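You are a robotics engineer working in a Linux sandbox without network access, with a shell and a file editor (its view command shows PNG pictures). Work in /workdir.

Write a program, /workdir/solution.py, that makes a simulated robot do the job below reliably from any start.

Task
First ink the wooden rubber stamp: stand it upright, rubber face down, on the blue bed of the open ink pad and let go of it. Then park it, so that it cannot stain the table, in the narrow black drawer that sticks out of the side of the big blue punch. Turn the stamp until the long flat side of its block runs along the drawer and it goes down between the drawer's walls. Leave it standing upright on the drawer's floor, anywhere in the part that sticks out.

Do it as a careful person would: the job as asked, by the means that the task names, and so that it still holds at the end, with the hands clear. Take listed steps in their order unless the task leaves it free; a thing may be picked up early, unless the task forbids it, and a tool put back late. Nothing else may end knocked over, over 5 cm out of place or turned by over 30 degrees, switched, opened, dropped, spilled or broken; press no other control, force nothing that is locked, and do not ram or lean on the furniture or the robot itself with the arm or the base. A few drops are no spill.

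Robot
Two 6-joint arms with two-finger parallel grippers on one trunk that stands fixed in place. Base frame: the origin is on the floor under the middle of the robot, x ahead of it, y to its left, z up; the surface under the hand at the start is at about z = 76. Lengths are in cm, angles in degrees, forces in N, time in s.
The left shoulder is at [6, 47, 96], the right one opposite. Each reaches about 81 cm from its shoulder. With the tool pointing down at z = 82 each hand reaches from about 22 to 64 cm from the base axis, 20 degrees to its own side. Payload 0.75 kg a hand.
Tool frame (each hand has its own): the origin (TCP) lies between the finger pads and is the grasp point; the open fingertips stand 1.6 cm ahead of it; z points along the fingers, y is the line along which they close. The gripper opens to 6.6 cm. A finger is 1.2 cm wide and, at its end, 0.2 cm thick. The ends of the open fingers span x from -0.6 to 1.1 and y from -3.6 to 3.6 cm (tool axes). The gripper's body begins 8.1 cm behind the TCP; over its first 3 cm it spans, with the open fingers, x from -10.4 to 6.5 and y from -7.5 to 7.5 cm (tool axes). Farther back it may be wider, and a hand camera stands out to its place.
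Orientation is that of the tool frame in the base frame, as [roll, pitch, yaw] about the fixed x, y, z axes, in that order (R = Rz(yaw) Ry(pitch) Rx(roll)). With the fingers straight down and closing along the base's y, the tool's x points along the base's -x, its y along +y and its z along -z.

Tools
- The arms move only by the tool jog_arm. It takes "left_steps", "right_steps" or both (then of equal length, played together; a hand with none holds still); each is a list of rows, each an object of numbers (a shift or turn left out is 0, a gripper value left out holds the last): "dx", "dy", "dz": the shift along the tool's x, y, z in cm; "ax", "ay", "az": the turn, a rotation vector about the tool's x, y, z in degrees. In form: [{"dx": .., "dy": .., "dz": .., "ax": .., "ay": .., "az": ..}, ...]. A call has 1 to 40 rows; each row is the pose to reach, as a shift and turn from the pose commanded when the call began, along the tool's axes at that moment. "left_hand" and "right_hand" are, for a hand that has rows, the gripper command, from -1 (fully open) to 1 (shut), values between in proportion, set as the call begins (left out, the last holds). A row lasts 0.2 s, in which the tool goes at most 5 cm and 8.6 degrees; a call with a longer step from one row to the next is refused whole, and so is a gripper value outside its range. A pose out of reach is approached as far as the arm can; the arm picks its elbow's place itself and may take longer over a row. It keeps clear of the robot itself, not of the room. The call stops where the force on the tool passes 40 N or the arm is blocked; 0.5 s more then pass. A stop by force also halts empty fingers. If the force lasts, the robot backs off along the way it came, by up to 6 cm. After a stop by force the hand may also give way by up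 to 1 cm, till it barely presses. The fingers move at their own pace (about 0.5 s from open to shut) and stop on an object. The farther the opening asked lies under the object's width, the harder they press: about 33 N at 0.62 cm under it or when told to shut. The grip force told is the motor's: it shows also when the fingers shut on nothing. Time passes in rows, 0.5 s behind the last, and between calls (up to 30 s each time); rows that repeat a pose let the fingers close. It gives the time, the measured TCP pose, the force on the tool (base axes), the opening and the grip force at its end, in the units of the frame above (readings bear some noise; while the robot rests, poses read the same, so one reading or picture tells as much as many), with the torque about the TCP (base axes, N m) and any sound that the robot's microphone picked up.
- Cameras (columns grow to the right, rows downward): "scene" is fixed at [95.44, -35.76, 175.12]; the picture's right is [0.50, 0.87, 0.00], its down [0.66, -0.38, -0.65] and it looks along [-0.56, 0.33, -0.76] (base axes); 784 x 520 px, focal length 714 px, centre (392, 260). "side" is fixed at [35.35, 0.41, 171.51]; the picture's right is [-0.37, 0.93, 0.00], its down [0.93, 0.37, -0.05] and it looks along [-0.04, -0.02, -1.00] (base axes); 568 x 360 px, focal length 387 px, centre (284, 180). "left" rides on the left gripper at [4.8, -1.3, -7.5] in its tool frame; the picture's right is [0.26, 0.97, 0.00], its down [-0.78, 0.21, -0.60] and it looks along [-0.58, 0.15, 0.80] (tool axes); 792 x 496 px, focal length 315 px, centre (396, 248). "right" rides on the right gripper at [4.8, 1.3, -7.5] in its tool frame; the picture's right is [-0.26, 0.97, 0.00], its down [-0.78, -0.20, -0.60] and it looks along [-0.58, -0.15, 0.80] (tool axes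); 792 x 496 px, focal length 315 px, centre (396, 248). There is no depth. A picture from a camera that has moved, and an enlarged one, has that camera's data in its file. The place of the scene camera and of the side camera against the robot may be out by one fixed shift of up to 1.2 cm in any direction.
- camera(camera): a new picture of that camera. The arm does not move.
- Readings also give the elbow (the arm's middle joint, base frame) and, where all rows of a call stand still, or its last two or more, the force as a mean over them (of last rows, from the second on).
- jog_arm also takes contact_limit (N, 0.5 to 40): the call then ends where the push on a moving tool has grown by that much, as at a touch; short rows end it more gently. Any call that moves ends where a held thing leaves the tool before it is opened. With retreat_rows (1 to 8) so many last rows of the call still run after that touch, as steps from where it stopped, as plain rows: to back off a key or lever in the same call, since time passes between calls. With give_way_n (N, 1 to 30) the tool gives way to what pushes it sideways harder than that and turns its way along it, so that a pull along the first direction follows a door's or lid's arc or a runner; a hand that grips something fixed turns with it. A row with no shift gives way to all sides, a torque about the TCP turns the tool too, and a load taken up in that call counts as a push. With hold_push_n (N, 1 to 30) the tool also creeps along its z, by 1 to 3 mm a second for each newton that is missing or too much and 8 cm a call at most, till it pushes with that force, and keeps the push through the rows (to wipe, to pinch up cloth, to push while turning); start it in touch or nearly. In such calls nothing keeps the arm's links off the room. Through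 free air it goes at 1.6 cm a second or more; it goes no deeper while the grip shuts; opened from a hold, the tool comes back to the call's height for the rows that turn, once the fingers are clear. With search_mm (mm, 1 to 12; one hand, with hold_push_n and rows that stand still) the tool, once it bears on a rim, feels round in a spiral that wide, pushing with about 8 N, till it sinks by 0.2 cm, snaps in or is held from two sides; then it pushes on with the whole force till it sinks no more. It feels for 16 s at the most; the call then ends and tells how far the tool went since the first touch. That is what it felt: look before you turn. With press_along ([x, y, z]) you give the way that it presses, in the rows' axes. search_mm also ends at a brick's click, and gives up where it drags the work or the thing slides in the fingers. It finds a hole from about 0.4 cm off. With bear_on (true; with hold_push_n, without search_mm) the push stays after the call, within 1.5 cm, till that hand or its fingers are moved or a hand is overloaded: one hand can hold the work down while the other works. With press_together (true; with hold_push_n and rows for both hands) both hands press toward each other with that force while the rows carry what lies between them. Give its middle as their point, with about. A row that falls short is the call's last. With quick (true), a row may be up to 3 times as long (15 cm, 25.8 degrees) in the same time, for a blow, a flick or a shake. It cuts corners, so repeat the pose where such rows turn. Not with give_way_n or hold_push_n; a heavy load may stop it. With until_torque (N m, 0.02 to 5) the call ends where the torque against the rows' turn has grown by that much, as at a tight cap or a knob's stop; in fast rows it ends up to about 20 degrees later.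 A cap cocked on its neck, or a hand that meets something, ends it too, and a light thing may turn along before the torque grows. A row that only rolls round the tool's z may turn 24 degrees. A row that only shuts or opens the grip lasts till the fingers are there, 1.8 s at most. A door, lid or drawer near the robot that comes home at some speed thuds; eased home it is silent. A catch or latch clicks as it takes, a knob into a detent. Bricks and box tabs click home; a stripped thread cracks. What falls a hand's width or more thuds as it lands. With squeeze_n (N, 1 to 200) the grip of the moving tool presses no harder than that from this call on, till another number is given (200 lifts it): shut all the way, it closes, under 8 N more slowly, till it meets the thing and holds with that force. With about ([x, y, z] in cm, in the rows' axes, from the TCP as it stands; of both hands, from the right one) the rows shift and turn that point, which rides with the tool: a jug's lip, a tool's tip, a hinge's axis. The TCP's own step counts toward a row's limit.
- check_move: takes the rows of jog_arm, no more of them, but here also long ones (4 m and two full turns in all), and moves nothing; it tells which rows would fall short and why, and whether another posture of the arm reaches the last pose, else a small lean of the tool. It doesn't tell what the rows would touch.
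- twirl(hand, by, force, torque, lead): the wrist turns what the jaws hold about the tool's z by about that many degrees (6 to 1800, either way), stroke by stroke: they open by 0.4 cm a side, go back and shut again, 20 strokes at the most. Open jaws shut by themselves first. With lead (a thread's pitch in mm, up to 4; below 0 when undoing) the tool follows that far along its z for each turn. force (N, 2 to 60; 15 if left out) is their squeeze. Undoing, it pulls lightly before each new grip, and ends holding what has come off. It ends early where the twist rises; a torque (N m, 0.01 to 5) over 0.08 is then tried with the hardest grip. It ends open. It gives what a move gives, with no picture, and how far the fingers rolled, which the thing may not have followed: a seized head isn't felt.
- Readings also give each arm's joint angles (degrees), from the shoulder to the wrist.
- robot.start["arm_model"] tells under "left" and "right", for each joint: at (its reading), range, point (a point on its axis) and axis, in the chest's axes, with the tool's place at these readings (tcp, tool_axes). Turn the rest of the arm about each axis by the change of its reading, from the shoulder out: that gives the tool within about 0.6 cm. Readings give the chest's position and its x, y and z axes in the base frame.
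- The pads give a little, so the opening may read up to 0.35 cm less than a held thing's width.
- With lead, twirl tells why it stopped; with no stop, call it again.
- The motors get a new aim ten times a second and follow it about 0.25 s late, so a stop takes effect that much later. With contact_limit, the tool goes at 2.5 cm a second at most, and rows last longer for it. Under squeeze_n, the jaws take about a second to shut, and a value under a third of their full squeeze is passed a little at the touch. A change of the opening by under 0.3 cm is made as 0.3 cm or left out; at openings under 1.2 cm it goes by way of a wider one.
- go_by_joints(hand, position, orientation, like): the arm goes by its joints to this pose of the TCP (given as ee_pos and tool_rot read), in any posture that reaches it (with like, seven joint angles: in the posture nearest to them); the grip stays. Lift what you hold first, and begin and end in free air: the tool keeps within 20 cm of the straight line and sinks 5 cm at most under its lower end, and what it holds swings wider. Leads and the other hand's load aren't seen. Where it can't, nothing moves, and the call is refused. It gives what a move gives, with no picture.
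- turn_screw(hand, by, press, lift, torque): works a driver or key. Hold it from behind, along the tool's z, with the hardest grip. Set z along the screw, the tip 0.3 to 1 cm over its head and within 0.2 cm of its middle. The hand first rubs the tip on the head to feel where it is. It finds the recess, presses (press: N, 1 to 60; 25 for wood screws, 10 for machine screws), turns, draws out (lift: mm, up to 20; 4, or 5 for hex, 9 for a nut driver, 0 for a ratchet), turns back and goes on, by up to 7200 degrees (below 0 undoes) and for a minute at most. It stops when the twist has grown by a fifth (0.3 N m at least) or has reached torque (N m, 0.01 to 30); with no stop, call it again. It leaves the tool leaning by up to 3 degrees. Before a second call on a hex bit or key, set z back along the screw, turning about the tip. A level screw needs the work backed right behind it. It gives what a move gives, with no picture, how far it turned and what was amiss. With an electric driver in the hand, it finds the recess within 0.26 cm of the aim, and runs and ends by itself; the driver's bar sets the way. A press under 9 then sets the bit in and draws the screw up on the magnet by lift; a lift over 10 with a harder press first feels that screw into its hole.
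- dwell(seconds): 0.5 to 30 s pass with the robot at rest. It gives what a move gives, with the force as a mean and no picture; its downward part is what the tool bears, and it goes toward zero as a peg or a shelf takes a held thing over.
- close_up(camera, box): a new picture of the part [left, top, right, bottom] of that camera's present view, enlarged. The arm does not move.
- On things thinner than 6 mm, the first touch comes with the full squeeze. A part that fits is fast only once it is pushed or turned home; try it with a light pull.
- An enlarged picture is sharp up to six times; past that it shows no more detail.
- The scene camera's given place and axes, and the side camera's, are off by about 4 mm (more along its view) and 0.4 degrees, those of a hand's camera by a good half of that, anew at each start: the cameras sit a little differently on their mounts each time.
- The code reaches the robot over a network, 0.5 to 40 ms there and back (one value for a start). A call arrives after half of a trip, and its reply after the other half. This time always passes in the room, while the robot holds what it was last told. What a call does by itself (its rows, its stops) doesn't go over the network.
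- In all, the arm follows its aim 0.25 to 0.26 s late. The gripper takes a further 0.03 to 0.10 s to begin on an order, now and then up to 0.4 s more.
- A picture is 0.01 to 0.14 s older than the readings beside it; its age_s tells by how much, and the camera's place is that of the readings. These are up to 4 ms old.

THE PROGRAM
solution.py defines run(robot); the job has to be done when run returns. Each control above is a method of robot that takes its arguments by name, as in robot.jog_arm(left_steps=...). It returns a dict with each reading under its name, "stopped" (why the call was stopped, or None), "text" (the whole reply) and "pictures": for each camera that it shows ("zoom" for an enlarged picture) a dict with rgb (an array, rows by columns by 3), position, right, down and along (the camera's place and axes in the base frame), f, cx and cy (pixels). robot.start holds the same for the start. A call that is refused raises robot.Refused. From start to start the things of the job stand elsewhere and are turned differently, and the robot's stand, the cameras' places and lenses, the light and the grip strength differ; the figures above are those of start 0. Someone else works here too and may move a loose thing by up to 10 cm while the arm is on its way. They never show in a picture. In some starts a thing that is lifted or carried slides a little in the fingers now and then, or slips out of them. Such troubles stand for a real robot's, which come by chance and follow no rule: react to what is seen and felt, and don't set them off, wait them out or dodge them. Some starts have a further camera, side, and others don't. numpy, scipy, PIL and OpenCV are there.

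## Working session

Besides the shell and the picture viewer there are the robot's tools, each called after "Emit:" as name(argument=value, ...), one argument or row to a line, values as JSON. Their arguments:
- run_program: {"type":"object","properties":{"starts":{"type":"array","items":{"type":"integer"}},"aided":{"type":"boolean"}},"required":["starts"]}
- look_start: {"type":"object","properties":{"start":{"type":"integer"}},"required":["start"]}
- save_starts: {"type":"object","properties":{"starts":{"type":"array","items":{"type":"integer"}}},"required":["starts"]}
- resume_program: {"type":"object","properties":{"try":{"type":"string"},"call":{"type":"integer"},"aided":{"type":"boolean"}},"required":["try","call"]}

Start 0 reads:
time_s: 0.0
left_ee_pos: [39.53, 13.57, 97.08]
left_tool_rot: [179.5, -0.6, 179.9]
left_force: [1.3, -1.0, 0.2]
left_ft_torque: [0.02, 0.01, 0.03]
left_opening: 6.61
left_grasp_force: 0.1
left_joint angles: [44.9, 24.5, 0.0, 72.8, 0.1, 83.5, 44.7]
left_elbow: [18.6, 34.41, 120.81]
right_ee_pos: [32.78, -13.36, 100.66]
right_tool_rot: [-179.4, -0.3, 180.0]
right_force: [-0.4, -0.1, -0.4]
right_ft_torque: [-0.02, -0.05, 0.0]
right_opening: 6.61
right_grasp_force: 0.1
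right_joint angles: [51.5, 14.7, 0.0, 80.7, -0.1, 85.3, 51.5]
right_elbow: [14.3, -36.51, 123.48]
chest position: [-0.01, -0.01, 95.99]
chest axes: [[1.0, -0.0002, 0.0], [0.0002, 1.0, 0.0], [0.0, 0.0, 1.0]]
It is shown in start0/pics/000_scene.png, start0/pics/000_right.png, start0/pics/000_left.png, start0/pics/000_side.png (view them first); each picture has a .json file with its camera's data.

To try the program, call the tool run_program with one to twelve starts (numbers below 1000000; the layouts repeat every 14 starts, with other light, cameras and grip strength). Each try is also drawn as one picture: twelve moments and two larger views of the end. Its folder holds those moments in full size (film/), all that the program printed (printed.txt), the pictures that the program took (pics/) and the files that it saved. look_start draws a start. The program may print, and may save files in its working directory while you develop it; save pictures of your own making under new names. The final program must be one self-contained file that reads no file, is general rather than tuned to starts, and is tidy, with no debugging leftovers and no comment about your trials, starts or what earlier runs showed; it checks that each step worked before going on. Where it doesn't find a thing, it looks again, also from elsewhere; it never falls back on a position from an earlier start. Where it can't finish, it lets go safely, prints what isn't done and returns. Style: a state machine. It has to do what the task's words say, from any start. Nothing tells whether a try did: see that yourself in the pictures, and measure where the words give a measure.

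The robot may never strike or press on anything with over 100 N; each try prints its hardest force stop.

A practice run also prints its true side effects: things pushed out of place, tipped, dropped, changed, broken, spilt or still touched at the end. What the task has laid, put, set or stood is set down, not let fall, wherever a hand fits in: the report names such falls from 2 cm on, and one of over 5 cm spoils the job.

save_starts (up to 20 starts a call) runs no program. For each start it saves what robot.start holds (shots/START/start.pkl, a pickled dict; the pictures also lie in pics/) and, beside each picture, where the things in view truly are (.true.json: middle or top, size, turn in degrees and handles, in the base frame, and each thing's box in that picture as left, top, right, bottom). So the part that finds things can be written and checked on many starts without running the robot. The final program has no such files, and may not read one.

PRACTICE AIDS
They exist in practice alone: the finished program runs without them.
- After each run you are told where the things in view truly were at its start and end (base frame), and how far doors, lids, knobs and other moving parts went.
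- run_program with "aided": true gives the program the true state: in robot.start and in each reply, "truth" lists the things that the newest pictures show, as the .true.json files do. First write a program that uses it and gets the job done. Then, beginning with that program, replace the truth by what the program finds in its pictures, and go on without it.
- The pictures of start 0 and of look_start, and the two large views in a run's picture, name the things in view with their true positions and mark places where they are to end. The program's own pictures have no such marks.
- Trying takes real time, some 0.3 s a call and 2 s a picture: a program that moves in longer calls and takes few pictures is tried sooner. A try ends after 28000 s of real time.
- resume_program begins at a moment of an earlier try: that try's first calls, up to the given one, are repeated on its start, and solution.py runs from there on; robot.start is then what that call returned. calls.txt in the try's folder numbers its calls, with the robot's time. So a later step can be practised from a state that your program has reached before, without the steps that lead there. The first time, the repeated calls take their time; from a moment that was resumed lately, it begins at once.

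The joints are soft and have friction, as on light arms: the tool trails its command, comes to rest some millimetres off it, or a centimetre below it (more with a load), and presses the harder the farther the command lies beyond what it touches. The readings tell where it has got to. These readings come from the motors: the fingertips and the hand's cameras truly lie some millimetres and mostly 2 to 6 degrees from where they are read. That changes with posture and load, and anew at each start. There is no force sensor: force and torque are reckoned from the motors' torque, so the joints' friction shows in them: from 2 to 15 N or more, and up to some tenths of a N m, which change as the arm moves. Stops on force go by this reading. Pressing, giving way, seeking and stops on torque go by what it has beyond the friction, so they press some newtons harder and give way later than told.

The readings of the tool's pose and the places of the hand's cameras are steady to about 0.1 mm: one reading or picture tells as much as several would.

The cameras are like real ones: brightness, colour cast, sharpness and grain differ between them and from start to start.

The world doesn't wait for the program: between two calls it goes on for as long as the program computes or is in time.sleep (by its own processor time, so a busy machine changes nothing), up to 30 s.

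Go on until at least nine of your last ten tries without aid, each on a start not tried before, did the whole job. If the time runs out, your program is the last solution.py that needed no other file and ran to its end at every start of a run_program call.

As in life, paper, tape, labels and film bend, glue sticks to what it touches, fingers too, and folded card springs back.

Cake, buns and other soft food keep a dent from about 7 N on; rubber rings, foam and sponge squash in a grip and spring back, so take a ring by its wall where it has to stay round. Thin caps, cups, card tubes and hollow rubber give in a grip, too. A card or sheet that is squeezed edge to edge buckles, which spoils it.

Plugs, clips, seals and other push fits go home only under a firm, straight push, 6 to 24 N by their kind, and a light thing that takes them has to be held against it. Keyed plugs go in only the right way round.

```bash
cd /workdir; ls -laR . | head -50; cat start0/pics/*.json; nproc; python3 -V; pip list 2>/dev/null
```

```text
.:
total 16
drwxr-xr-x  4 agent agent 4096 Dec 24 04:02 .
drwxr-xr-x 22 root  root  4096 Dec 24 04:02 ..
drwxr-xr-x  2 agent agent 4096 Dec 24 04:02 pics
drwxr-xr-x  3 agent agent 4096 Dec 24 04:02 start0

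./pics:
total 8
drwxr-xr-x 2 agent agent 4096 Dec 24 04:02 .
drwxr-xr-x 4 agent agent 4096 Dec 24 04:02 ..

./start0:
total 12
drwxr-xr-x 3 agent agent 4096 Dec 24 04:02 .
drwxr-xr-x 4 agent agent 4096 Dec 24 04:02 ..
drwxr-xr-x 2 agent agent 4096 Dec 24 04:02 pics

./start0/pics:
total 1816
drwxr-xr-x 2 agent agent   4096 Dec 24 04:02 .
drwxr-xr-x 3 agent agent   4096 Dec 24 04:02 ..
-rw-r--r-- 1 agent agent    194 Jan  1  1970 000_left.json
-rw-r--r-- 1 agent agent 481896 Jan  1  1970 000_left.png
-rw-r--r-- 1 agent agent    197 Jan  1  1970 000_right.json
-rw-r--r-- 1 agent agent 481996 Jan  1  1970 000_right.png
-rw-r--r-- 1 agent agent    193 Jan  1  1970 000_scene.json
-rw-r--r-- 1 agent agent 544039 Jan  1  1970 000_scene.png
-rw-r--r-- 1 agent agent    194 Jan  1  1970 000_side.json
-rw-r--r-- 1 agent agent 321361 Jan  1  1970 000_side.png
{"position": [34.82, 12.33, 104.58], "right": [-0.2546, 0.967, 0.0107], "down": [0.7817, 0.1993, 0.591], "along": [0.5693, 0.1588, -0.8066], "f": 315.4, "cx": 396.0, "cy": 248.0, "age_s": 0.102}{"position": [27.93, -12.03, 108.23], "right": [0.2555, 0.9668, -0.0121], "down": [0.779, -0.1984, 0.5949], "along": [0.5726, -0.1613, -0.8038], "f": 315.4, "cx": 396.0, "cy": 248.0, "age_s": 0.08}{"position": [95.44, -35.76, 175.12], "right": [0.4999, 0.8661, 0.0], "down": [0.6565, -0.3789, -0.6523], "along": [-0.565, 0.3261, -0.7579], "f": 714.3, "cx": 392.0, "cy": 260.0, "age_s": 0.1}{"position": [35.35, 0.41, 171.51], "right": [-0.3721, 0.9282, 0.0], "down": [0.9272, 0.3717, -0.046], "along": [-0.0427, -0.0171, -0.9989], "f": 386.7, "cx": 284.0, "cy": 180.0, "age_s": 0.094}2
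Python 3.13.15
```

View /workdir/start0/pics/000_scene.png

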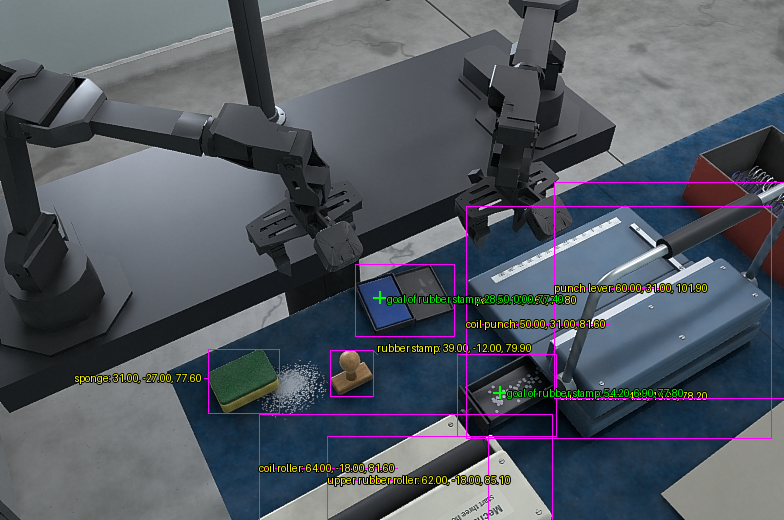

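View /workdir/start0/pics/000_right.png

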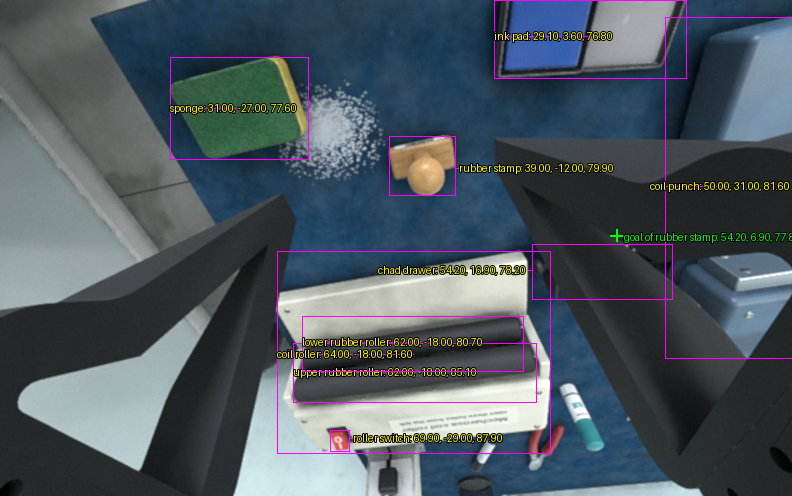

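View /workdir/start0/pics/000_left.png

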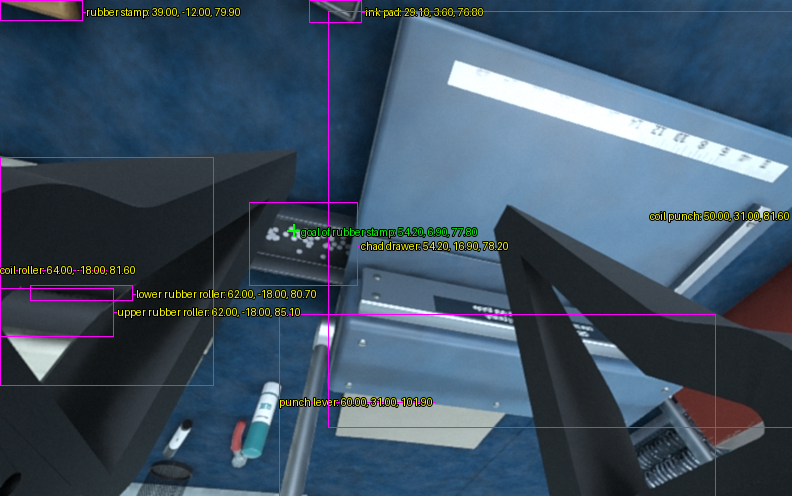

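View /workdir/start0/pics/000_side.png

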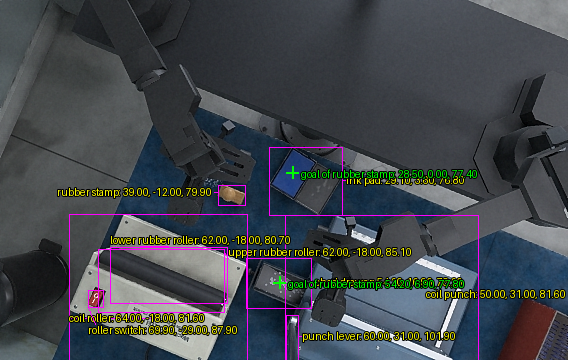

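Emit:
save_starts(
  starts=[0,1,2,3,4,5,6,7,8,9,10,11,12,13,14,15,16,17,18,19],
)

```text
shots/0: start.pkl, pics/000_scene.true.json, pics/000_right.true.json, pics/000_left.true.json, pics/000_side.true.json
shots/1: start.pkl, pics/000_scene.true.json, pics/000_right.true.json, pics/000_left.true.json, pics/000_side.true.json
shots/2: start.pkl, pics/000_scene.true.json, pics/000_right.true.json, pics/000_left.true.json, pics/000_side.true.json
shots/3: start.pkl, pics/000_scene.true.json, pics/000_right.true.json, pics/000_left.true.json, pics/000_side.true.json
shots/4: start.pkl, pics/000_scene.true.json, pics/000_right.true.json, pics/000_left.true.json, pics/000_side.true.json
shots/5: start.pkl, pics/000_scene.true.json, pics/000_right.true.json, pics/000_left.true.json, pics/000_side.true.json
shots/6: start.pkl, pics/000_scene.true.json, pics/000_right.true.json, pics/000_left.true.json, pics/000_side.true.json
shots/7: start.pkl, pics/000_scene.true.json, pics/000_right.true.json, pics/000_left.true.json, pics/000_side.true.json
shots/8: start.pkl, pics/000_scene.true.json, pics/000_right.true.json, pics/000_left.true.json, pics/000_side.true.json
shots/9: start.pkl, pics/000_scene.true.json, pics/000_right.true.json, pics/000_left.true.json, pics/000_side.true.json
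shots/10: start.pkl, pics/000_scene.true.json, pics/000_right.true.json, pics/000_left.true.json, pics/000_side.true.json
shots/11: start.pkl, pics/000_scene.true.json, pics/000_right.true.json, pics/000_left.true.json, pics/000_side.true.json
shots/12: start.pkl, pics/000_scene.true.json, pics/000_right.true.json, pics/000_left.true.json, pics/000_side.true.json
shots/13: start.pkl, pics/000_scene.true.json, pics/000_right.true.json, pics/000_left.true.json, pics/000_side.true.json
shots/14: start.pkl, pics/000_scene.true.json, pics/000_right.true.json, pics/000_left.true.json, pics/000_side.true.json
shots/15: start.pkl, pics/000_scene.true.json, pics/000_right.true.json, pics/000_left.true.json, pics/000_side.true.json
shots/16: start.pkl, pics/000_scene.true.json, pics/000_right.true.json, pics/000_left.true.json, pics/000_side.true.json
shots/17: start.pkl, pics/000_scene.true.json, pics/000_right.true.json, pics/000_left.true.json, pics/000_side.true.json
shots/18: start.pkl, pics/000_scene.true.json, pics/000_right.true.json, pics/000_left.true.json, pics/000_side.true.json
shots/19: start.pkl, pics/000_scene.true.json, pics/000_right.true.json, pics/000_left.true.json, pics/000_side.true.json
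```

```bash
cd /workdir; ls shots/0 shots/0/pics; cat shots/0/pics/000_scene.true.json; python3 -c "
import pickle
d=pickle.load(open('shots/0/start.pkl','rb'))
for k,v in d.items():
    if k!='pictures': print(k,':',v)
for k,v in d['pictures'].items(): print(k,{a:(b if a!='rgb' else b.shape) for a,b in v.items()})
import cv2,scipy,numpy; print(cv2.__version__,scipy.__version__,numpy.__version__)
"; free -g; python3 -c "import torch"; python3 -c "import sklearn"; python3 -c "import matplotlib"; which gcc g++ cc
```

```text
shots/0:
pics
start.pkl

shots/0/pics:
000_left.json
000_left.png
000_left.true.json
000_right.json
000_right.png
000_right.true.json
000_scene.json
000_scene.png
000_scene.true.json
000_side.json
000_side.png
000_side.true.json
{"time_s": 0.0, "things": [{"name": "rubber stamp", "centre": [39.0, -12.0, 79.9], "size": [6.2, 3.2, 7.8], "yaw": -90.0, "tilt": 0, "foot_top_z": [76.0, 83.8], "handles": [[39.0, -12.0, 82.1]], "box": [330, 350, 373, 396]}, {"name": "ink pad", "top": [28.5, 0.0, 77.4], "size": [9.6, 5.8], "yaw": -9.0}, {"name": "punch drawer", "top": [54.2, 18.4, 77.8], "size": [33.4, 6.2], "yaw": -90.0}, {"name": "chad drawer", "centre": [54.2, 16.9, 78.2], "handles": [[54.2, -1.0, 78.8]], "moves": "slides", "axis": [0.0, -1.0, 0.0], "now": 12.0, "shut_open": [0.0, 12.0], "box": [457, 354, 556, 436]}, {"name": "ink pad", "centre": [29.1, 3.6, 76.8], "size": [11.0, 14.4, 1.6], "yaw": -9.0, "tilt": 0, "foot_top_z": [76.0, 77.6], "box": [355, 264, 454, 336]}, {"name": "sponge", "centre": [31.0, -27.0, 77.6], "corners": [[34.0, -31.5, 76.3], [34.0, -22.5, 76.3], [28.0, -22.5, 76.3], [28.0, -31.5, 78.9]], "top_z": 79.2, "box": [208, 349, 279, 413]}, {"name": "punch lever", "centre": [60.0, 31.0, 101.9], "handles": [[60.0, 31.0, 108.0]], "moves":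 "turns", "axis": [0.0, -1.0, 0.0], "pivot": [60.0, 31.0, 84.5], "now": -0.0, "shut_open": [0.0, 62.0], "box": [554, 182, 784, 398]}, {"name": "coil punch", "centre": [50.0, 31.0, 81.6], "size": [36.0, 32.0, 11.2], "yaw": -90.0, "tilt": 0, "foot_top_z": [76.0, 87.2], "box": [466, 206, 771, 438]}, {"name": "upper rubber roller", "centre": [62.0, -18.0, 85.1], "moves": "turns", "axis": [0.0, 1.0, 0.0], "pivot": [62.0, -18.0, 85.1], "now": -0.0, "shut_open": [0.0, 360.0], "box": [327, 436, 488, 520]}, {"name": "lower rubber roller", "centre": [62.0, -18.0, 80.7], "moves": "turns", "axis": [0.0, 1.0, 0.0], "pivot": [62.0, -18.0, 80.7], "now": -0.0, "shut_open": [0.0, 360.0]}, {"name": "coil roller", "centre": [64.0, -18.0, 81.6], "size": [32.0, 22.0, 11.2], "yaw": -90.0, "tilt": 0, "foot_top_z": [76.0, 87.2], "box": [259, 414, 552, 520]}, {"name": "roller switch", "centre": [69.9, -29.0, 87.9], "moves": "turns", "axis": [0.0, 1.0, 0.0], "pivot": [70.0, -29.0, 87.7], "now": -13.0, "shut_open": [-13.0, 13.0]}]}stopped : None
text : time_s: 0.0
left_ee_pos: [39.53, 13.57, 97.08]
left_tool_rot: [179.5, -0.6, 179.9]
left_force: [1.3, -1.0, 0.2]
left_ft_torque: [0.02, 0.01, 0.03]
left_opening: 6.61
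left_grasp_force: 0.1
left_joint angles: [44.9, 24.5, 0.0, 72.8, 0.1, 83.5, 44.7]
left_elbow: [18.6, 34.41, 120.81]
right_ee_pos: [32.78, -13.36, 100.66]
right_tool_rot: [-179.4, -0.3, 180.0]
right_force: [-0.4, -0.1, -0.4]
right_ft_torque: [-0.02, -0.05, 0.0]
right_opening: 6.61
right_grasp_force: 0.1
right_joint angles: [51.5, 14.7, 0.0, 80.7, -0.1, 85.3, 51.5]
right_elbow: [14.3, -36.51, 123.48]
chest position: [-0.01, -0.01, 95.99]
chest axes: [[1.0, -0.0002, 0.0], [0.0002, 1.0, 0.0], [0.0, 0.0, 1.0]]
time_s : 0.0
left_ee_pos : [39.53, 13.57, 97.08]
left_tool_rot : [179.5, -0.6, 179.9]
left_force : [1.3, -1.0, 0.2]
left_ft_torque : [0.02, 0.01, 0.03]
left_opening : 6.61
left_grasp_force : 0.1
left_joint angles : [44.9, 24.5, 0.0, 72.8, 0.1, 83.5, 44.7]
left_elbow : [18.6, 34.41, 120.81]
right_ee_pos : [32.78, -13.36, 100.66]
right_tool_rot : [-179.4, -0.3, 180.0]
right_force : [-0.4, -0.1, -0.4]
right_ft_torque : [-0.02, -0.05, 0.0]
right_opening : 6.61
right_grasp_force : 0.1
right_joint angles : [51.5, 14.7, 0.0, 80.7, -0.1, 85.3, 51.5]
right_elbow : [14.3, -36.51, 123.48]
chest position : [-0.01, -0.01, 95.99]
chest axes : [[1.0, -0.0002, 0.0], [0.0002, 1.0, 0.0], [0.0, 0.0, 1.0]]
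arm_model : {'left': {'at': [44.89, 24.46, 0.0, 72.8, 0.12, 83.53, 44.73], 'range': [[-175.0, 175.0], [-104.0, 70.0], [0.0, 0.0], [2.0, 178.0], [-175.0, 175.0], [-105.0, 126.0], [-175.0, 175.0]], 'point': [[6.0, 47.0, -4.8], [6.0, 47.0, 0.0], [6.0, 47.0, 0.0], [18.64, 34.41, 24.84], [32.7, 20.41, 22.32], [39.73, 13.41, 21.05], [39.61, 13.5, 10.58]], 'axis': [[0.0, 0.0, -1.0], [0.7057, 0.7085, 0.0], [0.0, 0.0, 0.0], [0.7057, 0.7085, 0.0], [-0.7028, 0.7, 0.1264], [0.7055, 0.7087, -0.002], [0.0112, -0.0083, 0.9999]], 'slides': [False, False, False, False, False, False, False], 'tcp': [39.51, 13.57, 1.08], 'tool_axes': [[-0.9999, 0.0016, 0.0104], [0.0017, 1.0, 0.0083], [-0.0104, 0.0083, -0.9999]]}, 'right': {'at': [51.53, 14.74, 0.0, 80.72, -0.09, 85.28, 51.46], 'range': [[-175.0, 175.0], [-104.0, 70.0], [0.0, 0.0], [2.0, 178.0], [-175.0, 175.0], [-105.0, 126.0], [-175.0, 175.0]], 'point': [[6.0, -47.0, -4.81], [6.0, -47.0, 0.0], [6.0, -47.0, 0.0], [14.33, -36.51, 27.5], [26.72, -20.93, 25.59], [32.91, -13.13, 24.64], [32.84, -13.25, 14.17]], 'axis': [[0.0, 0.0, 1.0], [-0.7829, 0.6222, 0.0], [0.0, 0.0, 0.0], [-0.7829, 0.6222, 0.0], [0.6193, 0.7793, -0.0952], [-0.783, 0.6221, -0.0016], [-0.0068, -0.0111, -0.9999]], 'slides': [False, False, False, False, False, False, False], 'tcp': [32.78, -13.36, 4.67], 'tool_axes': [[-1.0, -0.0004, 0.006], [-0.0005, 0.9999, -0.0111], [-0.006, -0.0111, -0.9999]]}}
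scene {'position': array([ 95.44, -35.76, 175.12]), 'right': array([0.4999, 0.8661, 0.    ]), 'down': array([ 0.6565, -0.3789, -0.6523]), 'along': array([-0.565 ,  0.3261, -0.7579]), 'f': 714.3, 'cx': 392.0, 'cy': 260.0, 'age_s': 0.1, 'rgb': (520, 784, 3)}
right {'position': array([ 27.93, -12.03, 108.23]), 'right': array([ 0.2555,  0.9668, -0.0121]), 'down': array([ 0.779 , -0.1984,  0.5949]), 'along': array([ 0.5726, -0.1613, -0.8038]), 'f': 315.4, 'cx': 396.0, 'cy': 248.0, 'age_s': 0.08, 'rgb': (496, 792, 3)}
left {'position': array([ 34.82,  12.33, 104.58]), 'right': array([-0.2546,  0.967 ,  0.0107]), 'down': array([0.7817, 0.1993, 0.591 ]), 'along': array([ 0.5693,  0.1588, -0.8066]), 'f': 315.4, 'cx': 396.0, 'cy': 248.0, 'age_s': 0.102, 'rgb': (496, 792, 3)}
side {'position': array([ 35.35,   0.41, 171.51]), 'right': array([-0.3721,  0.9282,  0.    ]), 'down': array([ 0.9272,  0.3717, -0.046 ]), 'along': array([-0.0427, -0.0171, -0.9989]), 'f': 386.7, 'cx': 284.0, 'cy': 180.0, 'age_s': 0.094, 'rgb': (360, 568, 3)}
4.12.0 1.16.1 2.3.5
               total        used        free      shared  buff/cache   available
Mem:               3           0           3           0           0           3
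Swap:              0           0           0Traceback (most recent call last):
  File "<string>", line 1, in <module>
    import torch
ModuleNotFoundError: No module named 'torch'
Traceback (most recent call last):
  File "<string>", line 1, in <module>
    import sklearn
ModuleNotFoundError: No module named 'sklearn'
Traceback (most recent call last):
  File "<string>", line 1, in <module>
    import matplotlib
ModuleNotFoundError: No module named 'matplotlib'
which: no gcc in (/usr/local/sbin:/usr/local/bin:/usr/sbin:/usr/bin:/sbin:/bin)
which: no g++ in (/usr/local/sbin:/usr/local/bin:/usr/sbin:/usr/bin:/sbin:/bin)
which: no cc in (/usr/local/sbin:/usr/local/bin:/usr/sbin:/usr/bin:/sbin:/bin)
```

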